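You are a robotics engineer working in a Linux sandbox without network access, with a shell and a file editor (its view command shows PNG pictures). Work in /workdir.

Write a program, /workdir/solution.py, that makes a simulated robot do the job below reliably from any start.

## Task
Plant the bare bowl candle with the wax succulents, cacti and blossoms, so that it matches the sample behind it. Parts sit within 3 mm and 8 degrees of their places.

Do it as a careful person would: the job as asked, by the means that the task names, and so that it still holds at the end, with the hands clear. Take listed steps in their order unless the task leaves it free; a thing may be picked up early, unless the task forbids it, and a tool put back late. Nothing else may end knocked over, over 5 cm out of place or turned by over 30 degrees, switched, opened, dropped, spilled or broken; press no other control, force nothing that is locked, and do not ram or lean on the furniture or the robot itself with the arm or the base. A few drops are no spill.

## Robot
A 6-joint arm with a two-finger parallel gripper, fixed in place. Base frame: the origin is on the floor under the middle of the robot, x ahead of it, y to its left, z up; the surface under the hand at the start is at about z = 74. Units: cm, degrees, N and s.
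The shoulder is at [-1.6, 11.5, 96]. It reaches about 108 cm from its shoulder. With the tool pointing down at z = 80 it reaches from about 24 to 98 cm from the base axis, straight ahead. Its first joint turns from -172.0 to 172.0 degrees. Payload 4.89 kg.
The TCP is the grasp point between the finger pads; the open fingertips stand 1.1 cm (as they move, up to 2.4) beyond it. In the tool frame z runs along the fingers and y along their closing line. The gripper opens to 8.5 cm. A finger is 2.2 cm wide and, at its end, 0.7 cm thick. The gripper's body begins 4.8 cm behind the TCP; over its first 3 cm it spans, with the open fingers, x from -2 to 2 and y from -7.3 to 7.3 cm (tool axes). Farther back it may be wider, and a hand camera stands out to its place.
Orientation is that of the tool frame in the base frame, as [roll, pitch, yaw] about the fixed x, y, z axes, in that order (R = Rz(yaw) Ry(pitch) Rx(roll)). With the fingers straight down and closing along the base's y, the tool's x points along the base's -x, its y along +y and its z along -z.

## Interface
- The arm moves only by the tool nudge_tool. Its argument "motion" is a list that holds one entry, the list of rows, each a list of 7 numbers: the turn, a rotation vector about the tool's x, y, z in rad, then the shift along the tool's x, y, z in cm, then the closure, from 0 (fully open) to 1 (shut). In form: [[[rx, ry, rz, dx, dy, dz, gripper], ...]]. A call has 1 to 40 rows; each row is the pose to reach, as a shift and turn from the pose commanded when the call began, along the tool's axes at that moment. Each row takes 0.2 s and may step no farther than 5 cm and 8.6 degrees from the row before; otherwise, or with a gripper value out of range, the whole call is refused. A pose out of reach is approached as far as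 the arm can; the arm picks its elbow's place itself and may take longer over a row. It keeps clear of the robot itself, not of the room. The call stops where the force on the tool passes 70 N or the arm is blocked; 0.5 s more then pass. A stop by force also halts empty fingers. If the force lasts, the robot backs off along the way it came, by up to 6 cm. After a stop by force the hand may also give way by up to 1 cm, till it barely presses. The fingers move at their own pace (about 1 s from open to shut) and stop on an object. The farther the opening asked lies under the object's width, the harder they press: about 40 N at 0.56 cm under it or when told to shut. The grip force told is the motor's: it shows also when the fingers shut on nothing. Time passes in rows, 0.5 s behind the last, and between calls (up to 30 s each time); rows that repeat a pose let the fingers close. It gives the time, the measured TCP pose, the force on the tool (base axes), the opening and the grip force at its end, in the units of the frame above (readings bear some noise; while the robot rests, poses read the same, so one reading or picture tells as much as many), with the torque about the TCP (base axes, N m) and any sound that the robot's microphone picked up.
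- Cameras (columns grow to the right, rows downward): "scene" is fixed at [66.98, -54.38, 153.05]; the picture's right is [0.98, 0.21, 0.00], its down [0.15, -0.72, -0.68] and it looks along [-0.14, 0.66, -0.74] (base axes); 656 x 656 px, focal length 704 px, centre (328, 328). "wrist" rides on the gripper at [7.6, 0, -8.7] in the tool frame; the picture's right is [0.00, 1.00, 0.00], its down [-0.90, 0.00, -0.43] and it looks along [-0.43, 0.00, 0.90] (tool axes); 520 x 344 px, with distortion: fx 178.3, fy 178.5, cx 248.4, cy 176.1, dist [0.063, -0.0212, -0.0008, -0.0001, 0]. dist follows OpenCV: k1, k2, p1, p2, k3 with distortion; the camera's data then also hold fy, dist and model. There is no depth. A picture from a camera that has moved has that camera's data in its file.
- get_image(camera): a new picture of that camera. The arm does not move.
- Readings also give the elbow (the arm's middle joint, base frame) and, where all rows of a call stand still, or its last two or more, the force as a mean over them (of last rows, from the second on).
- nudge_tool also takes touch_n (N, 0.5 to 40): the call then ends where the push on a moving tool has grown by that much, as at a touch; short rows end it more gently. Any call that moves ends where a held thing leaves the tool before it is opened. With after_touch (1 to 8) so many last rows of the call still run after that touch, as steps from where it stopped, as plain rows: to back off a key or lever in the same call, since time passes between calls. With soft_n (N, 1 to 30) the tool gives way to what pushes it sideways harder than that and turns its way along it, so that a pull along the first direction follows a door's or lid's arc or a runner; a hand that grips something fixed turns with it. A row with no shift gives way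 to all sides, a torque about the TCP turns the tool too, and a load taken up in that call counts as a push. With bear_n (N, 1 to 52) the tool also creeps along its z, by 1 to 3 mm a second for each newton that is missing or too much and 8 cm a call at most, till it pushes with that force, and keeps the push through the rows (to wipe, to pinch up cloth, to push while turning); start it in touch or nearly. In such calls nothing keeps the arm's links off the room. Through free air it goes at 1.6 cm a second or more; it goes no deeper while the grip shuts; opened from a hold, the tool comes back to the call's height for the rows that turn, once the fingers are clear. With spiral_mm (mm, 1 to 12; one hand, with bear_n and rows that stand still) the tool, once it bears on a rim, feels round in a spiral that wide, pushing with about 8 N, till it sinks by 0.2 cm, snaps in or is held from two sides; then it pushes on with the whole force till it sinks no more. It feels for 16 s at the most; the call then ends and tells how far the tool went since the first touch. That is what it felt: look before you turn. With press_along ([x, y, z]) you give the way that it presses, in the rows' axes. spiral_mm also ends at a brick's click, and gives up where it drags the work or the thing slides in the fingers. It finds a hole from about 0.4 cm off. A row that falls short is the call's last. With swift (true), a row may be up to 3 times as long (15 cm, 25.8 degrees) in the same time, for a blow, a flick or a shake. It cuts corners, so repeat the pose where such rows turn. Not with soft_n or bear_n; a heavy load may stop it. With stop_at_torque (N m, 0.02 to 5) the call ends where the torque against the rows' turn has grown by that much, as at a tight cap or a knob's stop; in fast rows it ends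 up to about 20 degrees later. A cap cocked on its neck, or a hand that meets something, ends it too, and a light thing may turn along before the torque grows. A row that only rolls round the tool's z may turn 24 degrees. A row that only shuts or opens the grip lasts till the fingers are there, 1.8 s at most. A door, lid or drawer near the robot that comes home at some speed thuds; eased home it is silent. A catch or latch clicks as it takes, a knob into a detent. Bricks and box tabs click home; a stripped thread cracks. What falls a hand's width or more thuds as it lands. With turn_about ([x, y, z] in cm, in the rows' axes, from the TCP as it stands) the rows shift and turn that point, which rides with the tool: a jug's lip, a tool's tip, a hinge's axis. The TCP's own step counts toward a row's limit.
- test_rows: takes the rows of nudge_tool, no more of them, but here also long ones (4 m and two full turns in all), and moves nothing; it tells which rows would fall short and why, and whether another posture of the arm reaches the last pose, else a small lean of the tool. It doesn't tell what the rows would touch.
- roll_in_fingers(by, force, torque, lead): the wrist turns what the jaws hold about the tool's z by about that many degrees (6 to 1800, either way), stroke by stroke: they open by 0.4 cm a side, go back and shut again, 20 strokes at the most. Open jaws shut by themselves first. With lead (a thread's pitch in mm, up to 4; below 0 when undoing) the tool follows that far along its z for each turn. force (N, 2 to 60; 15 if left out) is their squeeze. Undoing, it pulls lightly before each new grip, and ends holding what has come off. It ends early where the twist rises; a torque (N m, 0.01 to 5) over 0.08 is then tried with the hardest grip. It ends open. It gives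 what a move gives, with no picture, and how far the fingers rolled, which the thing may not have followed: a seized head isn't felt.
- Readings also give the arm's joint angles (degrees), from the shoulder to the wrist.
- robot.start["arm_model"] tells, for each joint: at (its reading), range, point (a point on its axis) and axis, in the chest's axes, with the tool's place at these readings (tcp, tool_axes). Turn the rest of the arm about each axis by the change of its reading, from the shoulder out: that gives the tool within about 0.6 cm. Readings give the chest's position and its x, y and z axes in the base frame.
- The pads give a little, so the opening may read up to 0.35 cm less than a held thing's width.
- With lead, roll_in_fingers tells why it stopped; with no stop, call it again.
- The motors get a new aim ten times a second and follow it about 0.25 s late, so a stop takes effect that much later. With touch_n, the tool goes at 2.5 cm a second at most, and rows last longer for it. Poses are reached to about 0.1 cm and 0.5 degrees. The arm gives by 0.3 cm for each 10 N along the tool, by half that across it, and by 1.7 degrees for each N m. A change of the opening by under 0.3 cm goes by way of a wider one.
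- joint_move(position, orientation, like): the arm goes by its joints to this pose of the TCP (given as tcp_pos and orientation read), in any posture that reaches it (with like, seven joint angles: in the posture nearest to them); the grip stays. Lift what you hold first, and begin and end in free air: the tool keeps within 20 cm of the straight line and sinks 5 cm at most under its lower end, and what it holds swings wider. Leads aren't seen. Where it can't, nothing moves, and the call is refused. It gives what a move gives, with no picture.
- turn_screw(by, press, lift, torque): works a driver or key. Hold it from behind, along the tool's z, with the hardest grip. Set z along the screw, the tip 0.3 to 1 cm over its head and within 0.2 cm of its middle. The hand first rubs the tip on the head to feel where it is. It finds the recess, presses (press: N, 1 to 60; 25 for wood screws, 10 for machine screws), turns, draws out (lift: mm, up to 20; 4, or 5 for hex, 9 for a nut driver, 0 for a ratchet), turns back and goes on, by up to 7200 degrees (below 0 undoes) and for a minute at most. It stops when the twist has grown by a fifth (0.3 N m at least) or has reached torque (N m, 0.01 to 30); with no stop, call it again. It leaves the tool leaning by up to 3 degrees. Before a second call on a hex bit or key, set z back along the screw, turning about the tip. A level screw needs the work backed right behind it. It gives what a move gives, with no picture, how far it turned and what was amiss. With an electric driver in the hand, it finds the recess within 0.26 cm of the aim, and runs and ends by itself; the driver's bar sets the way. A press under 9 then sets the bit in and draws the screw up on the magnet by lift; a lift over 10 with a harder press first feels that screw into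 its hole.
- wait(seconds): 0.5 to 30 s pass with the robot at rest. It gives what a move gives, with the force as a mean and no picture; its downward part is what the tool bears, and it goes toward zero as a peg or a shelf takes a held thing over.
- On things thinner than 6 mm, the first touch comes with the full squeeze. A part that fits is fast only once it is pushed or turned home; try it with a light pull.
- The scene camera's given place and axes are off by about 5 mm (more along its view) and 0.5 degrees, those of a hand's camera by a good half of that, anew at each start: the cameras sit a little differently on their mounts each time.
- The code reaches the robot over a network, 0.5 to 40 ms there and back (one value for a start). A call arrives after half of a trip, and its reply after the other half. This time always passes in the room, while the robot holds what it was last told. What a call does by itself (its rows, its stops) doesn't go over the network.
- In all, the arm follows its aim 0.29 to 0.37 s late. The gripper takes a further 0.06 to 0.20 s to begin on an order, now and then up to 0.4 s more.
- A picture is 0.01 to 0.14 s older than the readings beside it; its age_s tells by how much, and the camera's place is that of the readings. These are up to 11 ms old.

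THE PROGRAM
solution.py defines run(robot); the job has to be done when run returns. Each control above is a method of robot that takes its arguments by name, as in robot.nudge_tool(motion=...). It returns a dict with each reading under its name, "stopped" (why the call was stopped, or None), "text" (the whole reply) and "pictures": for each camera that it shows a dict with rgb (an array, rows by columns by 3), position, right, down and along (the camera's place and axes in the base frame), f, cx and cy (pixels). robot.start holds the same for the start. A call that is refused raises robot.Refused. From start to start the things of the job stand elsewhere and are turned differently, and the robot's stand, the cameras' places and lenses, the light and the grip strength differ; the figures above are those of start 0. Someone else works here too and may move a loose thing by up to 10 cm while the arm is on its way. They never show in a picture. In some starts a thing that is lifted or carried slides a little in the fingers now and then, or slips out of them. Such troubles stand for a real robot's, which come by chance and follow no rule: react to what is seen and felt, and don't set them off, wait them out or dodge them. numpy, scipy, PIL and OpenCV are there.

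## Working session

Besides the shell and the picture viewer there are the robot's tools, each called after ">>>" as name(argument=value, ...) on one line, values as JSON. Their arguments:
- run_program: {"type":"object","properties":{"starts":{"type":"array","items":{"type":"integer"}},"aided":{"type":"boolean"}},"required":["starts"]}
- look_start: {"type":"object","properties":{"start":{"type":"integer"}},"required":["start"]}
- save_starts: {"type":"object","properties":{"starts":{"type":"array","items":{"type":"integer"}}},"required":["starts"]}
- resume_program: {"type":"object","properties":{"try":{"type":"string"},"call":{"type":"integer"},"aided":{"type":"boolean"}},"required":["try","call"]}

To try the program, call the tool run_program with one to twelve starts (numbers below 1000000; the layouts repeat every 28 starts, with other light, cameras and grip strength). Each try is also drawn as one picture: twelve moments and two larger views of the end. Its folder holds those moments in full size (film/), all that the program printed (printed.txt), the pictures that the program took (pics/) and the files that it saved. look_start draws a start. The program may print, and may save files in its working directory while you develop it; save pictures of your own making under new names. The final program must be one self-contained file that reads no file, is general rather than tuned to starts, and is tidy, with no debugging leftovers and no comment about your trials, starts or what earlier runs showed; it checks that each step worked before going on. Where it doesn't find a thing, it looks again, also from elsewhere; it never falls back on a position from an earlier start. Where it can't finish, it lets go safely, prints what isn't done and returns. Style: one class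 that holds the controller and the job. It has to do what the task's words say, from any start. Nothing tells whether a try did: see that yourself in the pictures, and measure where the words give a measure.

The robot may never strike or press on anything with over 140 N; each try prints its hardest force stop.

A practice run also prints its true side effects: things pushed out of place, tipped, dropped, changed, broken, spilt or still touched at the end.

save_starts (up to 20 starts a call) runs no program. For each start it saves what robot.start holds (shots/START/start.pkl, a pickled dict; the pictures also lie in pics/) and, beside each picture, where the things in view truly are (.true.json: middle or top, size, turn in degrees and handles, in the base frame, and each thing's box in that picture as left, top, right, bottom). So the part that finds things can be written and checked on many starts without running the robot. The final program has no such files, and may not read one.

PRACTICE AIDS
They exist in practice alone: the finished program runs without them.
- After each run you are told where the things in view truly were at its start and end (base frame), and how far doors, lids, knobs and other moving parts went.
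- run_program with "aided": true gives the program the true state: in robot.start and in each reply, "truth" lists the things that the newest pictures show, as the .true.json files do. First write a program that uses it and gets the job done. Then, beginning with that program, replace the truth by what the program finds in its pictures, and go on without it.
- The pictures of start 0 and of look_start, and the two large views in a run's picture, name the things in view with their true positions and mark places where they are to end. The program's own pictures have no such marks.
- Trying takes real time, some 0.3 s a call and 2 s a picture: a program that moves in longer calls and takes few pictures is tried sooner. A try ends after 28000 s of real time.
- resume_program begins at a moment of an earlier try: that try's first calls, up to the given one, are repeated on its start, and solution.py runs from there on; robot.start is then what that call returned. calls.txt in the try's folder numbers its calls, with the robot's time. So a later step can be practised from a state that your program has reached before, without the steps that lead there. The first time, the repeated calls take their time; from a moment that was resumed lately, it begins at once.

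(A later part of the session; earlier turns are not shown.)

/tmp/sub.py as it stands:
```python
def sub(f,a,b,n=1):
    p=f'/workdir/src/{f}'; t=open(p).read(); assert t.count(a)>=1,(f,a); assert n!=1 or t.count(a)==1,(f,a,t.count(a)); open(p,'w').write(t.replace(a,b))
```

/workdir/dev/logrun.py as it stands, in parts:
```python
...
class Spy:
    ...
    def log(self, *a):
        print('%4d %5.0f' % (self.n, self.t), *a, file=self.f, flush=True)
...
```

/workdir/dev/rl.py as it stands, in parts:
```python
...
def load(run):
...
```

>>> run_program(starts=[358,361,366,369,372,373,374,375], aided=true)

```text
start 358: the program ran to its end; ended at 738 s after 419 calls; force stops 0; side effects: none; picture: runs/017_start358/film.png
truly, at the start (base frame, cm): green wax succulent middle [73.3, -23.0, 77.1], turned -90.0 degrees; purple wax succulent middle [73.3, 11.0, 77.0], turned -90.0 degrees; teal wax succulent middle [73.3, -32.0, 77.0], turned -90.0 degrees; pink wax ball cactus middle [68.7, 29.1, 77.0], turned -110.0 degrees; yellow wax succulent middle [66.7, 10.0, 77.0], turned -173.0 degrees; orange wax ball cactus middle [90.1, -24.6, 77.0], turned -50.0 degrees; red wax succulent middle [81.3, 20.0, 77.1], turned -90.0 degrees; blue wax succulent middle [65.3, -23.0, 77.1], turned -90.0 degrees; green wax column cactus middle [86.4, 20.4, 78.6], turned 177.0 degrees; pink wax blossom middle [81.3, 11.0, 76.7], turned -90.0 degrees; white wax blossom middle [65.3, -32.0, 76.7], turned -90.0 degrees; bare bowl candle middle [72.8, -6.0, 77.3], turned -90.0 degrees; bowl candle board middle [72.3, -6.0, 75.4], turned -90.0 degrees
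truly, at the end (base frame, cm): green wax succulent middle [66.7, -8.5, 79.8], turned -59.0 degrees; purple wax succulent middle [70.3, -12.1, 79.7], turned -30.0 degrees; teal wax succulent middle [75.3, -12.1, 79.7], turned -105.0 degrees; pink wax ball cactus middle [78.9, -8.5, 81.0], turned -81.0 degrees; yellow wax succulent middle [78.9, -3.4, 79.7], turned -139.0 degrees; orange wax ball cactus middle [75.4, 0.1, 81.0], turned -30.0 degrees; red wax succulent middle [70.3, 0.1, 79.8], turned -150.0 degrees; blue wax succulent middle [66.8, -3.4, 79.8], turned -105.0 degrees; green wax column cactus middle [72.8, -6.0, 82.6], turned 166.0 degrees; pink wax blossom middle [72.9, -6.1, 85.9], turned -124.0 degrees; white wax blossom middle [78.9, -8.6, 82.7], turned -45.0 degrees; bare bowl candle middle [72.8, -6.0, 77.3], turned -90.0 degrees; bowl candle board middle [72.3, -6.0, 75.4], turned -90.0 degrees
All parts are planted as in the sample.

start 361: the program ran to its end; ended at 753 s after 452 calls; force stops 0; side effects: none; picture: runs/017_start361/film.png
truly, at the start (base frame, cm): green wax succulent middle [73.3, -18.0, 77.1], turned -90.0 degrees; purple wax succulent middle [73.3, 16.0, 77.0], turned -90.0 degrees; teal wax succulent middle [73.3, -27.0, 77.0], turned -90.0 degrees; pink wax ball cactus middle [64.1, 28.5, 77.9], turned 17.0 degrees; yellow wax succulent middle [65.3, 16.0, 77.0], turned -90.0 degrees; orange wax ball cactus middle [56.9, -18.5, 77.0], turned 16.0 degrees; red wax succulent middle [79.4, 22.5, 76.7], turned -109.0 degrees; blue wax succulent middle [63.0, -16.6, 76.2], turned -116.0 degrees; green wax column cactus middle [57.8, 9.2, 78.6], turned -112.0 degrees; pink wax blossom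 middle [81.3, 16.0, 76.7], turned -90.0 degrees; white wax blossom middle [65.3, -27.0, 76.7], turned -90.0 degrees
truly, at the end (base frame, cm): green wax succulent middle [66.8, -4.1, 79.8], turned -60.0 degrees; purple wax succulent middle [70.5, -7.7, 79.7], turned 165.0 degrees; teal wax succulent middle [75.6, -7.6, 79.7], turned -117.0 degrees; pink wax ball cactus middle [79.0, -4.0, 81.0], turned -161.0 degrees; yellow wax succulent middle [79.0, 1.2, 79.7], turned -104.0 degrees; orange wax ball cactus middle [75.4, 4.6, 81.0], turned 5.0 degrees; red wax succulent middle [70.3, 4.6, 79.8], turned 150.0 degrees; blue wax succulent middle [66.8, 0.9, 79.8], turned -154.0 degrees; green wax column cactus middle [72.9, -1.5, 82.6], turned -124.0 degrees; pink wax blossom middle [73.0, -1.6, 85.9], turned -169.0 degrees; white wax blossom middle [79.0, -4.1, 82.7], turned -87.0 degrees; bare bowl candle middle [72.9, -1.5, 77.3], turned -89.0 degrees; bowl candle board middle [72.3, -1.0, 75.4], turned -90.0 degrees
All parts are planted as in the sample.

start 366: the program ran to its end; ended at 1044 s after 626 calls; force stops 0; side effects: none; picture: runs/017_start366/film.png
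truly, at the start (base frame, cm): green wax succulent middle [75.2, 28.5, 77.1], turned -45.0 degrees; purple wax succulent middle [51.1, 52.5, 77.0], turned -45.0 degrees; teal wax succulent middle [78.8, 22.1, 76.2], turned 104.0 degrees; pink wax ball cactus middle [37.3, 41.1, 77.0], turned 140.0 degrees; yellow wax succulent middle [45.5, 46.9, 77.0], turned -45.0 degrees; orange wax ball cactus middle [87.3, 30.4, 77.9], turned -125.0 degrees; red wax succulent middle [50.4, 64.6, 77.1], turned -45.0 degrees; blue wax succulent middle [63.1, 17.1, 75.8], turned -9.0 degrees; green wax column cactus middle [58.0, 70.6, 78.6], turned -17.0 degrees; pink wax blossom middle [56.8, 58.2, 76.7], turned -45.0 degrees; white wax blossom middle [75.9, 16.5, 76.7], turned -45.0 degrees
truly, at the end (base frame, cm): green wax succulent middle [60.2, 33.9, 79.8], turned -46.0 degrees; purple wax succulent middle [65.2, 34.0, 79.7], turned -106.0 degrees; teal wax succulent middle [68.7, 37.7, 79.7], turned 105.0 degrees; pink wax ball cactus middle [68.6, 42.7, 81.0], turned 140.0 degrees; yellow wax succulent middle [65.0, 46.2, 79.7], turned -14.0 degrees; orange wax ball cactus middle [60.0, 46.1, 81.0], turned -105.0 degrees; red wax succulent middle [56.5, 42.5, 79.8], turned -75.0 degrees; blue wax succulent middle [56.5, 37.4, 79.8], turned -107.0 degrees; green wax column cactus middle [62.6, 40.1, 82.6], turned -40.0 degrees; pink wax blossom middle [62.6, 40.1, 85.9], turned 63.0 degrees; white wax blossom middle [68.7, 42.6, 82.7], turned -136.0 degrees; bare bowl candle middle [62.6, 40.1, 77.3], turned -44.0 degrees; bowl candle board middle [62.5, 39.8, 75.4], turned -45.0 degrees
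All parts are planted as in the sample.

start 369: the program ran to its end; ended at 549 s after 331 calls; force stops 0; side effects: none; picture: runs/017_start369/film.png
truly, at the start (base frame, cm): green wax succulent middle [68.3, -3.0, 77.1], turned -90.0 degrees; purple wax succulent middle [68.3, 31.0, 77.0], turned -90.0 degrees; teal wax succulent middle [68.3, -12.0, 77.0], turned -90.0 degrees; pink wax ball cactus middle [63.7, 37.6, 77.9], turned -73.0 degrees; yellow wax succulent middle [57.8, 29.8, 76.2], turned -78.0 degrees; orange wax ball cactus middle [64.7, -17.6, 77.9], turned -25.0 degrees; red wax succulent middle [76.3, 40.0, 77.1], turned -90.0 degrees; blue wax succulent middle [60.3, -3.0, 77.1], turned -90.0 degrees; green wax column cactus middle [51.8, 21.6, 78.6], turned 149.0 degrees; pink wax blossom middle [76.3, 31.0, 76.7], turned -90.0 degrees; white wax blossom middle [60.3, -12.0, 76.7], turned -90.0 degrees
truly, at the end (base frame, cm): green wax succulent middle [61.7, 11.5, 79.8], turned -76.0 degrees; purple wax succulent middle [65.3, 7.9, 79.7], turned -60.0 degrees; teal wax succulent middle [70.3, 7.9, 79.7], turned -121.0 degrees; pink wax ball cactus middle [74.0, 11.5, 81.0], turned -102.0 degrees; yellow wax succulent middle [73.9, 16.5, 79.7], turned -76.0 degrees; orange wax ball cactus middle [70.4, 20.1, 81.0], turned 50.0 degrees; red wax succulent middle [65.3, 20.1, 79.8], turned -135.0 degrees; blue wax succulent middle [61.7, 16.5, 79.8], turned -105.0 degrees; green wax column cactus middle [67.9, 14.0, 82.6], turned 134.0 degrees; pink wax blossom middle [67.8, 14.0, 85.9], turned -67.0 degrees; white wax blossom middle [47.8, -15.5, 74.5], turned -164.0 degrees; bare bowl candle middle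 [67.8, 14.0, 77.3], turned -90.0 degrees; bowl candle board middle [67.3, 14.0, 75.4], turned -90.0 degrees
Stopped: there is no clear way for the hand
Not planted: white blossom

start 372: the program ran to its end; ended at 1369 s after 825 calls; force stops 0; side effects: none; picture: runs/017_start372/film.png
truly, at the start (base frame, cm): green wax succulent middle [68.5, -17.5, 76.7], turned -58.0 degrees; purple wax succulent middle [63.3, 21.0, 77.0], turned -90.0 degrees; teal wax succulent middle [63.3, -22.0, 77.0], turned -90.0 degrees; pink wax ball cactus middle [46.9, 0.9, 77.0], turned -52.0 degrees; yellow wax succulent middle [55.3, 21.0, 77.0], turned -90.0 degrees; orange wax ball cactus middle [55.1, -29.8, 77.9], turned 173.0 degrees; red wax succulent middle [71.3, 30.0, 77.1], turned -90.0 degrees; blue wax succulent middle [55.3, -13.0, 77.1], turned -90.0 degrees; green wax column cactus middle [78.8, 34.1, 78.6], turned -77.0 degrees; pink wax blossom middle [71.3, 21.0, 76.7], turned -90.0 degrees; white wax blossom middle [55.3, -22.0, 76.7], turned -90.0 degrees; bare bowl candle middle [62.8, 4.0, 77.3], turned -90.0 degrees; bowl candle board middle [62.3, 4.0, 75.4], turned -90.0 degrees; sample bowl candle middle [87.4, 7.4, 81.7], turned -93.0 degrees
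truly, at the end (base frame, cm): green wax succulent middle [56.8, 1.4, 79.8], turned -106.0 degrees; purple wax succulent middle [60.3, -2.2, 79.7], turned -150.0 degrees; teal wax succulent middle [65.4, -2.1, 79.7], turned -135.0 degrees; pink wax ball cactus middle [69.0, 1.5, 81.0], turned -50.0 degrees; yellow wax succulent middle [68.9, 6.5, 79.7], turned -75.0 degrees; orange wax ball cactus middle [65.4, 10.1, 81.0], turned 130.0 degrees; red wax succulent middle [60.3, 10.1, 79.8], turned -119.0 degrees; blue wax succulent middle [56.8, 6.5, 79.8], turned -90.0 degrees; green wax column cactus middle [62.8, 4.0, 82.6], turned -103.0 degrees; pink wax blossom middle [62.8, 4.1, 85.9], turned 99.0 degrees; white wax blossom middle [42.9, 4.5, 74.5], turned -24.0 degrees; bare bowl candle middle [62.8, 4.0, 77.3], turned -90.0 degrees; bowl candle board middle [62.3, 4.0, 75.4], turned -90.0 degrees
Not planted: white blossom

start 373: the program ran to its end; ended at 1277 s after 741 calls; force stops 0; side effects: none; picture: runs/017_start373/film.png
truly, at the start (base frame, cm): green wax succulent middle [63.3, -13.0, 77.1], turned -90.0 degrees; purple wax succulent middle [63.3, 21.0, 77.0], turned -90.0 degrees; teal wax succulent middle [65.6, -20.3, 76.2], turned -19.0 degrees; pink wax ball cactus middle [80.2, 24.8, 77.0], turned -113.0 degrees; yellow wax succulent middle [55.3, 21.0, 77.0], turned -90.0 degrees; orange wax ball cactus middle [71.1, -25.5, 77.9], turned -34.0 degrees; red wax succulent middle [73.3, 26.2, 76.7], turned -95.0 degrees; blue wax succulent middle [55.3, -13.0, 77.1], turned -90.0 degrees; green wax column cactus middle [60.1, 30.6, 76.4], turned -177.0 degrees; pink wax blossom middle [71.3, 21.0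, 76.7], turned -90.0 degrees; white wax blossom middle [55.3, -22.0, 76.7], turned -90.0 degrees; bare bowl candle middle [62.8, 4.0, 77.3], turned -90.0 degrees; bowl candle board middle [62.3, 4.0, 75.4], turned -90.0 degrees
truly, at the end (base frame, cm): green wax succulent middle [56.8, 1.5, 79.8], turned -90.0 degrees; purple wax succulent middle [60.3, -2.1, 79.7], turned -98.0 degrees; teal wax succulent middle [65.4, -2.1, 79.7], turned -106.0 degrees; pink wax ball cactus middle [68.9, 1.5, 81.0], turned -129.0 degrees; yellow wax succulent middle [68.9, 6.6, 79.7], turned -75.0 degrees; orange wax ball cactus middle [65.4, 10.1, 81.0], turned -94.0 degrees; red wax succulent middle [60.2, 10.1, 79.8], turned -80.0 degrees; blue wax succulent middle [56.8, 6.5, 79.8], turned -41.0 degrees; green wax column cactus middle [62.9, 4.0, 82.6], turned 109.0 degrees; pink wax blossom middle [62.9, 4.0, 85.9], turned -94.0 degrees; white wax blossom middle [68.9, 1.5, 82.7], turned -27.0 degrees; bare bowl candle middle [62.8, 4.0, 77.3], turned -90.0 degrees; bowl candle board middle [62.3, 4.0, 75.4], turned -90.0 degrees
Not planted: white blossom

start 374: the program ran to its end; ended at 974 s after 587 calls; force stops 0; side effects: none; picture: runs/017_start374/film.png
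truly, at the start (base frame, cm): green wax succulent middle [63.3, -13.0, 77.1], turned -90.0 degrees; purple wax succulent middle [63.3, 21.0, 77.0], turned -90.0 degrees; teal wax succulent middle [63.3, -22.0, 77.0], turned -90.0 degrees; pink wax ball cactus middle [52.6, 33.5, 77.9], turned -169.0 degrees; yellow wax succulent middle [57.0, 23.3, 76.2], turned 176.0 degrees; orange wax ball cactus middle [66.0, -31.3, 77.0], turned 101.0 degrees; red wax succulent middle [71.3, 30.0, 77.1], turned -90.0 degrees; blue wax succulent middle [55.3, -13.0, 77.1], turned -90.0 degrees; green wax column cactus middle [47.0, 26.5, 78.6], turned 147.0 degrees; pink wax blossom middle [71.3, 21.0, 76.7], turned -90.0 degrees; white wax blossom middle [55.3, -22.0, 76.7], turned -90.0 degrees; bare bowl candle middle [62.8, 4.0, 77.3], turned -90.0 degrees; bowl candle board middle [62.3, 4.0, 75.4], turned -90.0 degrees
truly, at the end (base frame, cm): green wax succulent middle [56.6, 1.5, 79.8], turned -59.0 degrees; purple wax succulent middle [60.2, -2.1, 79.7], turned -45.0 degrees; teal wax succulent middle [65.2, -2.1, 79.7], turned -104.0 degrees; pink wax ball cactus middle [68.8, 1.4, 81.0], turned 176.0 degrees; yellow wax succulent middle [68.8, 6.5, 79.7], turned 149.0 degrees; orange wax ball cactus middle [65.3, 10.1, 81.0], turned 146.0 degrees; red wax succulent middle [60.3, 10.1, 79.8], turned -134.0 degrees; blue wax succulent middle [56.7, 6.5, 79.8], turned -104.0 degrees; green wax column cactus middle [62.8, 4.0, 82.6], turned 122.0 degrees; pink wax blossom middle [62.8, 4.0, 85.9], turned -45.0 degrees; white wax blossom middle [68.9, 1.4, 82.7], turned -175.0 degrees; bare bowl candle middle [62.7, 4.0, 77.3], turned -90.0 degrees; bowl candle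 board middle [62.2, 4.0, 75.4], turned -90.0 degrees
All parts are planted as in the sample.

start 375: the program ran to its end; ended at 1003 s after 588 calls; force stops 0; side effects: none; picture: runs/017_start375/film.png
truly, at the start (base frame, cm): green wax succulent middle [68.9, -18.5, 76.7], turned -32.0 degrees; purple wax succulent middle [68.3, 21.0, 77.0], turned -90.0 degrees; teal wax succulent middle [65.2, -28.0, 76.6], turned -131.0 degrees; pink wax ball cactus middle [57.4, 30.7, 77.9], turned -11.0 degrees; yellow wax succulent middle [60.3, 21.0, 77.0], turned -90.0 degrees; orange wax ball cactus middle [81.5, -21.6, 77.0], turned -163.0 degrees; red wax succulent middle [76.3, 30.0, 77.1], turned -90.0 degrees; blue wax succulent middle [60.3, -13.0, 77.1], turned -90.0 degrees; green wax column cactus middle [84.5, 19.7, 78.6], turned 172.0 degrees; pink wax blossom middle [76.3, 21.0, 76.7], turned -90.0 degrees; white wax blossom middle [60.3, -22.0, 76.7], turned -90.0 degrees; bare bowl candle middle [67.8, 4.0, 77.3], turned -90.0 degrees; bowl candle board middle [67.3, 4.0, 75.4], turned -90.0 degrees
truly, at the end (base frame, cm): green wax succulent middle [61.8, 1.6, 79.8], turned 105.0 degrees; purple wax succulent middle [65.3, -2.0, 79.7], turned -150.0 degrees; teal wax succulent middle [70.4, -2.0, 79.7], turned -73.0 degrees; pink wax ball cactus middle [74.0, 1.6, 81.0], turned 51.0 degrees; yellow wax succulent middle [74.0, 6.6, 79.7], turned -75.0 degrees; orange wax ball cactus middle [70.4, 10.2, 81.0], turned -134.0 degrees; red wax succulent middle [65.3, 10.2, 79.8], turned -120.0 degrees; blue wax succulent middle [61.8, 6.6, 79.8], turned -56.0 degrees; green wax column cactus middle [67.9, 4.1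, 82.6], turned 160.0 degrees; pink wax blossom middle [67.9, 4.2, 85.9], turned 134.0 degrees; white wax blossom middle [74.1, 1.6, 82.7], turned -139.0 degrees; bare bowl candle middle [67.8, 4.1, 77.3], turned -90.0 degrees; bowl candle board middle [67.3, 4.0, 75.4], turned -90.0 degrees
All parts are planted as in the sample.
```

```bash
cd /workdir; cat > dev/lg.sh <<'E'
#!/bin/bash
# lg.sh RUN PATTERN NLINES : short log from the first line that matches
awk "/$2/{f=1} f" /workdir/runs/$1/log.txt | grep -v 'hole \[\|  grip  \|seen pink ball.*tilt 0$\| seen green col.*tilt 0$\|BLOCKER None\|touch at [12]\...* (3.0, 0.1)\|AWAITED' | sed 's/ err \[[^]]*\]//; s/inhand \[[^]]*\]//' | cut -c1-5,12-110 | head -$3
E
chmod +x dev/lg.sh; grep -h "JAM\|UNFOLD\|   ->\|blocked" runs/017*/log.txt | cut -c1-140; for k in 369 372 373; do echo == $k; dev/lg.sh 017_start$k 'FAULT drop white' 30; done
```

```text
  19    33 JAM False [1.3, 41.9, 0.0, 97.1, 194.0, 157.5, -147.2]
  21    35 UNFOLD [1.3, 41.9, 0.0, 97.2, 194.0, 157.4, -147.2]
  23    40    -> [-20.4, 6.3, 0.0, 93.8, 100.3, 89.8, 0.1] [-12.07, -0.01, 27.98]
  19    33 JAM False [5.7, 42.1, 0.0, 97.5, 195.1, 158.0, -147.4]
  21    35 UNFOLD [5.7, 42.1, 0.0, 97.5, 195.1, 158.0, -147.5]
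  23    40    -> [-16.2, 6.3, 0.0, 93.7, 100.0, 89.7, -0.1] [-11.81, -0.8, 28.05]
  19    34 JAM False [11.5, 34.9, 0.0, 115.3, 210.7, 156.6, -152.9]
  21    36 UNFOLD [11.5, 34.9, 0.0, 115.4, 210.8, 156.5, -152.9]
  23    41    -> [-11.4, 6.3, 0.0, 93.6, 100.0, 89.9, 0.0] [-1.92, -1.38, 28.04]
  19    32 JAM False [11.4, 34.9, 0.0, 115.7, 211.8, 156.2, -153.3]
  21    34 UNFOLD [11.4, 34.9, 0.0, 115.7, 211.8, 156.1, -153.3]
  23    39    -> [-11.4, 6.3, 0.0, 93.7, 100.1, 90.0, 0.2] [-1.88, -1.34, 28.03]
  19    32 JAM False [10.8, 38.7, 0.0, 106.6, 204.5, 157.3, -151.1]
  21    34 UNFOLD [10.8, 38.3, 0.0, 106.6, 202.2, 157.5, -149.4]
  23    39    -> [-11.6, 6.3, 0.0, 93.7, 100.2, 89.9, -0.1] [-6.85, -1.66, 28.04]
== 369
== 372
 400   FAULT drop white blossom [0.62, 4.61, 13.0] gap 6.0
 422 seen white blossom [0.83, 3.58, 0.9] tilt 180 true tilt 180
 426     touch at 1.07 (5.0, 0.25) xy [0.11, 0.09] 
 429   PICK FAILED lean -54.0 gap -0.01 skew 0 
 447 seen white blossom [0.84, 3.61, 0.9] tilt 180 true tilt 180
 449   misfit 3.29
 454   PICK FAILED lean -9.0 gap 0.12 skew 0 
 472 UNSEEN white blossom [0.89, 3.63, 0.9] tilt 180 true tilt 180
 472 SEARCH ['white blossom']
 500 UNSEEN white blossom [0.83, 3.54, 0.9] tilt 180 true tilt 180
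 500 SEARCH ['white blossom']
 534 UNSEEN white blossom [0.95, 3.63, 0.9] tilt 180 true tilt 180
 534 SEARCH ['white blossom']
 562 UNSEEN white blossom [0.79, 3.54, 0.9] tilt 180 true tilt 180
 562 SEARCH ['white blossom']
 596 seen white blossom [0.85, 3.61, 0.9] tilt 180 true tilt 180
 598   misfit 1.59
 601   PICK FAILED lean -9.0 gap 0.12 skew 0 
 619 seen white blossom [0.85, 3.59, 0.9] tilt 180 true tilt 180
 621   misfit 2.22
 626   pick lean -9.0 gap 0.14 skew 0 w 2.37  tilt 179
 628   GRIP BAD  u 0.18 cost 1.71 w 2.37  tilt 179
 633   put table lean -9 gap 0.14 tilt 180 true tilt 180
 645 seen white blossom [-19.99, -0.03, -4.3] tilt 180 true tilt 180
 647   misfit 1.99
 650   PICK FAILED lean -62.0 gap 0.22 skew 0 
 662 seen white blossom [-20.0, -0.01, -4.3] tilt 180 true tilt 180
 664   misfit 1.41
 667   PICK FAILED lean -62.0 gap 0.22 skew 0 
 679 seen white blossom [-19.98, -0.03, -4.3] tilt 180 true tilt 180
== 373
 401   FAULT drop white blossom [1.67, -4.0, 13.0] gap 6.0
 417 seen white blossom [0.89, -3.61, 0.9] tilt 180 true tilt 180
 419   misfit 9.00
 424   PICK FAILED lean 45.0 gap -0.28 skew 0 
 436 seen white blossom [0.87, -3.61, 0.9] tilt 180 true tilt 180
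 438   misfit 9.00
 441   PICK FAILED lean 45.0 gap -0.28 skew 0 
 453 seen white blossom [0.91, -3.65, 0.9] tilt 180 true tilt 180
 455   misfit 9.00
 456     touch at 0.35 (6.0, 0.45) xy [0.05, -0.03] 
 457     touch at 1.34 (5.0, 0.25) xy [0.06, 0.02] 
 460   PICK FAILED lean 45.0 gap -0.28 skew 0 
 472 seen white blossom [0.91, -3.6, 0.9] tilt 180 true tilt 180
 474   misfit 2.72
 476     touch at 1.05 (5.0, 0.25) xy [0.09, -0.04] 
 479   PICK FAILED lean 45.0 gap -0.28 skew 0 
 491 seen white blossom [0.9, -3.65, 0.9] tilt 180 true tilt 180
 493   misfit 9.00
 498   pick lean 0.0 gap 0.21 skew 0 w 2.37  tilt 179
 505   put table lean -0 gap 0.21 tilt 180 true tilt 180
 517 seen white blossom [-19.86, -9.94, -4.3] tilt 180 true tilt 180
 524   pick lean -62.0 gap 0.22 skew 0 w 2.40  tilt 180
 526   GRIP BAD  u -1.20 cost 9.00 w 2.40  tilt 82
 531   put table lean 36 gap 0.10 tilt 82 true tilt 90
 549 seen white blossom [-19.98, -10.58, -4.61] tilt 0 true tilt 90
 551   misfit 9.00
 554   PICK FAILED lean 0.0 gap 0.49 skew 0 
 572 seen white blossom [-19.99, -10.57, -4.61] tilt 0 true tilt 90
 574   misfit 9.00
 577   PICK FAILED lean 0.0 gap 0.49 skew 0 
```

```bash
cd /workdir && tail -4 runs/017_start369/log.txt | cut -c1-150; cat > dev/bowl.py <<'E'
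"""when the bowl or the board moved"""
import sys,pickle,glob,numpy as np
for f in sorted(sum([glob.glob(f'/workdir/runs/{a}*/log.pkl') for a in sys.argv[1:]],[])):
    d=pickle.load(open(f,'rb')); T=d['trace']; last={}
    for t in T:
        for k in('bare bowl candle','bowl candle board'):
            if k in t['truth']:
                c=np.array(t['truth'][k]['centre'],float)
                if k in last and np.linalg.norm(c-last[k])>0.15:
                    print(f.split('/')[-2],t['n'],k[:10],np.round((c-last[k])@d['axes'],1),'tcp',np.round((np.array(t['tcp'])-d['origin'])@d['axes'],1),np.round(t['ori']),'w',t['w'],'f',np.round(t['f']),t['kw']); last[k]=c
                last.setdefault(k,c)
E
python3 dev/bowl.py 016 017
```

```text
 320   524   pick lean 27.0 gap 0.84 skew 0 w 2.43 inhand [-0.05, -0.02, -0.01] tilt 1
 324   530   grip  u -0.09 cost 0.13 w 2.43 inhand [-0.02, 0.0, -0.04] tilt 40
 326   537     touch at 1.83 (3.0, 0.1) xy [-0.02, 0.06] w 2.43 inhand [0.13, -0.04, -0.08] tilt 37
 329   544   put table lean -13 gap 0.31 tilt 40 err [0.06, -0.66, 0.56] true tilt 0
016_start338 220 bare bowl  [-0.1 -0.3  0. ] tcp [-2.5 -6.1  2.6] [-180.    1.  135.] w 3.61 f [5. 8. 8.] {'bear_n': 9, 'press_along': [-0.0017453283658983088, -0.0017453257076119107, 0.9999969538288952], 'spiral_mm': 6}
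016_start346 138 bare bowl  [-0.2  0.1  0. ] tcp [ 2.2 -5.8  2.6] [-179.    0.  135.] w 3.51 f [ 3. -8. 10.] {'bear_n': 9, 'press_along': [0.001745328365898309, 0.0017453257076118492, 0.9999969538288951], 'spiral_mm': 6}
016_start347 424 bare bowl  [ 0.2 -0.1  0. ] tcp [  1.5 -16.7  -0.7] [180. -62.  45.] w 1.91 f [ 0. -0.  0.] {}
016_start347 424 bowl candl [ 0.2 -0.1  0. ] tcp [  1.5 -16.7  -0.7] [180. -62.  45.] w 1.91 f [ 0. -0.  0.] {}
017_start361 58 bare bowl  [ 0.1 -0.5  0. ] tcp [-2.4  5.8  2.5] [-178.    1.  136.] w 3.49 f [ 1. -4.  7.] {'bear_n': 9, 'press_along': [1.5431168853889553e-19, 9.184885560973029e-17, 1.0], 'spiral_mm': 6}
017_start366 50 bare bowl  [-0.2  0.1  0. ] tcp [-2.8  6.2  2.5] [180.   1. 180.] w 3.48 f [-0. -2.  6.] {'bear_n': 9, 'press_along': [-0.001745328365898309, 9.19185645685607e-17, 0.9999984769132878], 'spiral_mm': 6}
```

```bash
cd /workdir; ls; cat build.sh; wc -l src/*; ls /tmp/sub.py
```

```text
build.sh
dev
mont.py
pics
runs
shots
solution.py
src
start0
tab.py
tab2.py
#!/bin/bash
cd /workdir
tails=""; for t in "$@"; do tails="$tails dev/$t.py"; done
if [ -n "$1" ]; then cat $(ls src/*.py | grep -v 99_) $tails > solution.py; else cat src/*.py > solution.py; fi
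cat $(ls src/*.py | grep -v 99_) > dev/core.py
python3 -c "import ast;ast.parse(open('solution.py').read())"
   35 src/10_head.py
   57 src/20_parts.py
  160 src/30_arm.py
  174 src/40_camera.py
   89 src/50_colour.py
  213 src/55_pose.py
  121 src/60_room.py
  126 src/70_plan.py
  330 src/80_job.py
    4 src/99_run.py
 1309 total
/tmp/sub.py
```

```bash
cd /workdir; cat src/10_head.py src/20_parts.py src/30_arm.py
```

```text
"""Plant the bare bowl candle so that it matches the sample behind it.

The hand camera is calibrated on the holes of the bowl.  Parts are found by colour and their
poses fitted to their outlines.  Parts that do not stand upright are turned over in steps and
stood in a holder.  Then succulents, cacti and blossoms are planted and checked in turn.
Lengths are in cm, angles in degrees.
"""
from types import SimpleNamespace as Record

import cv2
import numpy as np
from scipy.optimize import least_squares, linear_sum_assignment
from scipy.spatial.transform import Rotation

UP = np.array([0.0, 0.0, 1.0])

# The arm's links and the hand camera (tool axes).
UPPER_ARM, FOREARM, SIDE_OFFSET, WRIST_OFFSET, TOOL_LENGTH = 42.5, 39.2, 13.4, 10.0, 24.2
FULL_OPENING = 8.5
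CAMERA_PLACE = np.array([7.6, 0.0, -8.7])
CAMERA_AXIS = np.array([-0.43, 0.0, 0.903])

# The rough height of the wax above the floor; it is measured at the start.
WAX_LEVEL = 79.0

# The kit, from the middle of the wax: x toward the sample, y to the left, z up.
RING_RADIUS, WAX_RADIUS, BOWL_RADIUS, BOWL_TOP = 6.6, 9.4, 10.0, 0.5
BOARD_X, BOARD_Y, BOARD_TOP, TABLE_TOP = (-13.5, 12.5), (-34.0, 34.0), -4.3, -5.2
TABLE_X, TABLE_Y = (-44.0, 37.0), (-62.0, 62.0)
HOLDERS = [(-7.5, -17), (0.5, -17), (8.5, -17), (0.5, -26),
           (-7.5, 17), (0.5, 17), (-7.5, 26), (0.5, 26), (8.5, 26)]
HOLDER_RADIUS, HOLDER_TOP = 1.2, -2.7
POSTS = [(-7.5, -26), (8.5, 17)]
POST_RADIUS, POST_TOP = 0.65, -2.9
SAMPLE_WAX, PLINTH_HALF, PLINTH_TOP = 3.1, 10.2, -1.2


# Colours of the wax: lowest and highest hue, least saturation.
COLOURS = {"red": (-12, 6, 0.42), "orange": (18, 35, 0.55), "yellow": (39, 64, 0.42),
           "green": (92, 150, 0.33), "teal": (160, 192, 0.37), "blue": (198, 230, 0.35),
           "purple": (248, 295, 0.26), "pink": (-48, -12, 0.27)}
CLAY, DARK = len(COLOURS), len(COLOURS) + 1
WAX_COLOUR = np.array([1.0, 0.96, 0.86])

# The kinds of part.  Heights count along the axis from the base, where the stem begins.
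# stage: its turn in the job; profile: (radius, height) of the body; top: where its wick begins;
# waists: where it can be gripped; depths: how far the fingertips may pass a waist; shifts: how far
# beside the middle of the pads the waist may sit; skew: how far off square the fingers may close;
# rests: for tilts at which it can be laid down, how many moves it still takes from there.
STEM, STEM_RADIUS, WICK = 1.2, 0.25, 1.75
SUCCULENT = Record(name="succulent", stage=0, width=3.56, top=2.3, stem=STEM, wick=0.0,
                   profile=np.array([(1.1, 0.0), (1.8, 0.58), (1.8, 1.33), (0.76, 2.3)]),
                   waists=(0.95,), depths=(0.33, 0.6, 0.9), shifts=(0.0, -0.45, 0.45), skew=36,
                   rests={49: 2.0, 60: 2.05, 73: 2.3, 137: 3.3})
BALL = Record(name="ball cactus", stage=1, width=3.67, top=3.0, stem=STEM, wick=WICK,
              profile=np.array([(1.4, 0.0), (1.85, 0.9), (1.85, 1.55), (1.45, 2.55), (0.7, 3.0)]),
              waists=(1.3,), depths=(0.5, 0.8, 1.1), shifts=(0.0, -0.45, 0.45), skew=90,
              rests={43: 3.2, 90: 2.0, 112: 3.0})
COLUMN = Record(name="column cactus", stage=1, width=2.93, top=6.2, stem=STEM, wick=WICK,
                profile=np.array([(1.3, 0.0), (1.5, 0.8), (1.5, 5.2), (0.7, 6.2)]),
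                waists=(3.8, 2.9, 4.8, 2.0, 1.1), depths=(0.4, 0.8), shifts=(0.0, -0.45, 0.45), skew=18,
                rests={55: 3.0, 90: 2.0})
BLOSSOM = Record(name="blossom", stage=2, width=2.56, top=0.9, stem=0.0, wick=0.0,
                 profile=np.array([(0.6, 0.0), (1.3, 0.15), (1.3, 0.4), (0.5, 0.9)]),
                 waists=(0.3,), depths=(0.15, 0.4), shifts=(0.0, -0.45, 0.45, -0.75, 0.75), skew=16,
                 rests={0: 1.0, 40: 1.2, 60: 1.4, 73.5: 1.6, 82: 2.4, 91: 3.0})

# The parts: colour, kind, and how far the coloured outline reaches from the base, every 15 degrees
# from down to up.  While the white blossom lies face up, it is followed by its yellow hub.
HUB_OUTLINE = [-0.5, -0.38, -0.22, -0.04, 0.13, 0.29, 0.48, 0.63, 0.76, 0.83, 0.87, 0.86, 0.8]
PETAL_OUTLINE = [0.0, 0.3, 0.6, 0.85, 1.08, 1.22, 1.33, 1.38, 1.34, 1.21, 1.04, 0.9, 0.85]
BALL_OUTLINE = [-0.05, 0.15, 0.48, 0.86, 1.1, 1.43, 1.77, 2.11, 2.41, 2.7, 2.97, 3.06, 3.08]
PARTS = [
    ("red", SUCCULENT, [-0.1, 0.1, 0.33, 0.58, 0.95, 1.5, 1.94, 2.25, 2.38, 2.34, 2.41, 2.42, 2.42]),
    ("yellow", SUCCULENT, [0.05, 0.29, 0.52, 0.89, 1.37, 1.65, 1.88, 2.04, 1.97, 1.97, 2.06, 2.1, 2.15]),
    ("green", SUCCULENT, [0.0, 0.26, 0.46, 0.61, 1.0, 1.53, 1.89, 2.1, 2.22, 2.21, 2.19, 2.26, 2.3]),
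    ("teal", SUCCULENT, [-0.05, 0.2, 0.46, 0.68, 1.08, 1.45, 1.78, 1.95, 1.96, 1.98, 2.14, 2.22, 2.22]),
    ("blue", SUCCULENT, [-0.05, 0.18, 0.39, 0.65, 1.07, 1.58, 1.95, 2.17, 2.27, 2.31, 2.29, 2.27, 2.27]),
    ("purple", SUCCULENT, [0.05, 0.27, 0.48, 0.78, 1.24, 1.65, 1.96, 2.17, 2.19, 2.14, 2.15, 2.2, 2.22]),
    ("orange", BALL, BALL_OUTLINE),
    ("pink", BALL, BALL_OUTLINE),
    ("green", COLUMN, [-0.15, 0.1, 0.41, 0.71, 0.89, 1.14, 1.46, 2.68, 3.85, 4.89, 5.7, 6.14, 6.22]),
    ("pink", BLOSSOM, PETAL_OUTLINE),
    ("white", BLOSSOM, PETAL_OUTLINE)]
SLOPES = np.arange(-90, 91, 15)
CONES = np.array([np.cos(np.radians(SLOPES)), np.sin(np.radians(SLOPES))])

# Handling: room beside a part for each open finger, how far under its width the grip is asked,
# the height from which a part or its place is approached, and the leans that the hand can take.
FINGER_ROOM, SQUEEZE, HOVER = 0.35, 0.62, 5.0
LEANS = np.array([-62, -54, -45, -36, -27, -18, -9, 0, 9, 18, 27, 36, 45])
MOST_MOVES = 14


class Planter:
    """Controller and job."""

    def __init__(self, robot):
        self.robot = robot
        self.base = np.array(robot.start["arm_model"]["point"][0]) + robot.start["chest position"]
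        self.read(robot.start)
        self.aim, self.aim_turn, self.wanted_turn = self.tcp, self.turn, self.turn
        self.opening = FULL_OPENING
        self.camera_fix, self.gains = np.zeros(6), np.ones(3)
        self.origin, self.axes = None, np.eye(3)
        self.bowl_shift, self.bowl_twist = np.zeros(3), 0.0
        self.sample = None
        self.held = None
        self.parts = [self.make_part(*entry) for entry in PARTS]

    @staticmethod
    def make_part(colour, kind, outline):
        """The record of a part; its guises are the coloured shapes by which it is known in pictures."""
        shapes = [("yellow", HUB_OUTLINE)] * (colour == "white") + [(colour, outline)]
        guises = [Record(colour=hue, outline=shape, reach=0.55 + 1.2 * np.hypot(shape[6], 0.4 * kind.top))
                  for hue, shape in shapes]
        return Record(name=f"{colour} {kind.name}", colour=colour, kind=kind, guises=guises, guise=guises[0],
                      base=None, axis=UP, hole=None, carrier=None, done=False, moves=0, doubts=0, missed=[])

    # ------------------------------------------------------------------ geometry

    @staticmethod
    def unit(v):
        return v / np.maximum(np.linalg.norm(v, axis=-1, keepdims=True), 1e-9)

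    @staticmethod
    def wrap(angle):
        return (angle + 180.0) % 360.0 - 180.0

    @staticmethod
    def bearing(v):
        return float(np.degrees(np.arctan2(v[1], v[0])))

    @staticmethod
    def direction(heading, tilt=90.0):
        """Unit vector that is tilted from the vertical toward a heading."""
        h, t = np.broadcast_arrays(np.radians(heading), np.radians(tilt))
        return np.stack([np.cos(h) * np.sin(t), np.sin(h) * np.sin(t), np.cos(t)], -1)

    @staticmethod
    def tilt_of(axis):
        return float(np.degrees(np.arccos(np.clip(axis[2], -1, 1))))

    def frame(self, heading, lean):
        """Tool axes: the camera's side faces the heading and the hand leans toward it."""
        heading, lean = np.broadcast_arrays(heading, lean)
        return np.stack([self.direction(heading, lean + 90.0), self.direction(heading - 90.0),
                         -self.direction(heading, lean)], -1)

    def attitude(self, turn):
        """Heading and lean of tool axes."""
        return self.bearing(turn[:, 1]) + 90.0, float(np.degrees(np.arctan2(-turn[2, 0], -turn[2, 2])))

    def to_world(self, kit_point):
        return self.origin + np.asarray(kit_point, float) @ self.axes.T

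    def to_kit(self, point):
        return (np.asarray(point, float) - self.origin) @ self.axes

    def homeward(self, point):
        """The heading that puts the last joint in the middle of its range."""
        d = np.asarray(point)[:2] - self.base[:2]
        return self.bearing(-d) - np.degrees(np.arcsin(SIDE_OFFSET / max(np.hypot(*d), 15.0)))

    # ------------------------------------------------------------------ arm

    def posture(self, tcp, turn, spare=0.6):
        """For poses of the tool: if they are in reach, the last joint's angle, the wrist's links."""
        wrist = tcp - TOOL_LENGTH * turn[..., 2]
        d = wrist - self.base
        reach = np.hypot(d[..., 0], d[..., 1])
        swing = np.arctan2(d[..., 1], d[..., 0]) - np.arcsin(SIDE_OFFSET / np.maximum(reach, SIDE_OFFSET))
        side = self.direction(np.degrees(swing) + 90.0)
        link = self.unit(np.cross(turn[..., 2], side))
        bend = np.degrees(np.arccos(np.clip((turn[..., 2] * side).sum(-1), -1, 1)))
        middle = wrist - WRIST_OFFSET * link
        inner = middle - SIDE_OFFSET * side
        span = np.linalg.norm(inner - self.base, axis=-1)
        roll = np.degrees(np.arctan2((link * turn[..., 1]).sum(-1), -(link * turn[..., 0]).sum(-1)))
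        fine = (reach > 28.0) & (bend > 24.0) & (bend < 148.0) & (np.abs(roll) < 168.0) \
            & (span > 24.0) & (span < UPPER_ARM + FOREARM - spare)
        return Record(fine=fine, roll=roll, links=np.stack([wrist, middle, inner], -2))

    def within_reach(self, tcp, turn):
        """The nearest point on the line to the base that the tool reaches with these axes."""
        shifts = np.outer(np.arange(0, 40, 0.5), [1, -1]).reshape(-1, 1)
        points = tcp + shifts * self.direction(self.bearing(self.base - tcp))
        return points[self.posture(points, turn, spare=1.0).fine.argmax()]

    def read(self, reply):
        self.reply = reply
        self.tcp = np.array(reply["tcp_pos"], float)
        self.turn = Rotation.from_euler("xyz", reply["orientation"], degrees=True).as_matrix()
        self.width = reply["grip_width"]

    def leg(self, start, goal, step):
        """Poses along a straight line; the hand turns the way that the last joint allows."""
        (p0, turn0), (p1, turn1) = start, goal
        (h0, l0), (h1, l1) = self.attitude(turn0), self.attitude(turn1)
        home0, home1 = self.homeward(p0), self.homeward(p1)
        rough = self.wrap(home1 - home0) - (self.posture(p1, turn1).roll - self.posture(p0, turn0).roll)
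        swing = rough + self.wrap(h1 - h0 - rough)
        count = int(np.ceil(max(np.linalg.norm(p1 - p0) / step, np.hypot(swing, l1 - l0) / 7.9, 1)))
        return [(p0 + s * (p1 - p0), self.frame(h0 + s * swing, l0 + s * (l1 - l0)))
                for s in np.arange(1, count + 1) / count]

    def follow(self, poses, **options):
        """Run through the poses; False if the arm was stopped or fell short.

        Rows count from the commanded pose, which is tracked as the aim and drawn toward the readings.
        """
        closure = float(np.clip(1 - self.opening / FULL_OPENING, 0, 1))
        for first in range(0, len(poses), 39):
            batch = poses[first:first + 39]
            rows = [[*map(float, Rotation.from_matrix(self.aim_turn.T @ turn).as_rotvec()),
                     *map(float, self.aim_turn.T @ (p - self.aim)), closure] for p, turn in batch + batch[-1:]]
            self.read(self.robot.nudge_tool(motion=[rows], **options))
            end, end_turn = batch[-1]
            offset, twist = self.tcp - end, Rotation.from_matrix(end_turn.T @ self.turn).as_rotvec()
            short = self.reply["stopped"] or "bear_n" in options \
                or np.linalg.norm(offset) > 1.5 or np.linalg.norm(twist) > 0.06
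            gain = 1.0 if short or np.linalg.norm(offset) > 0.25 else 0.4
            self.aim, self.aim_turn = end + gain * offset, end_turn @ Rotation.from_rotvec(gain * twist).as_matrix()
            self.wanted_turn = end_turn
            if short:
                if np.linalg.norm(twist) > 0.06:
                    self.wanted_turn = self.turn
                return False
        return True

    def move(self, tcp, turn=None, step=4.6, rest=0, **options):
        goal = (np.asarray(tcp, float), self.wanted_turn if turn is None else turn)
        poses = self.leg((self.aim, self.aim_turn), goal, step)
        return self.follow(poses + poses[-1:] * rest, **options)

    def stay(self, rows, **options):
        wanted_turn = self.wanted_turn
        self.follow([(self.aim, self.aim_turn)] * rows, **options)
        self.wanted_turn = wanted_turn

    def unfold(self):
        """Get out of a posture in which the arm is stuck: rise, then go by the joints to an upright pose."""
        level = self.origin[2] + 24
        self.move(np.r_[self.aim[:2], max(level, self.aim[2])], step=2.0)
        place = self.base + 55 * self.direction(self.bearing(self.aim - self.base))
        place[2], turn = level + 4, self.frame(self.homeward(place), 0)
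        if self.tcp[2] < level - 10:
            raise RuntimeError("the arm is stuck")
        angles = Rotation.from_matrix(turn).as_euler("xyz", degrees=True)
        like = [self.bearing(place - self.base), *self.robot.start["joint angles"][1:6], 0.0]
        self.read(self.robot.joint_move(position=place.tolist(), orientation=angles.tolist(), like=like))
        self.aim, self.aim_turn, self.wanted_turn = self.tcp, self.turn, turn
```

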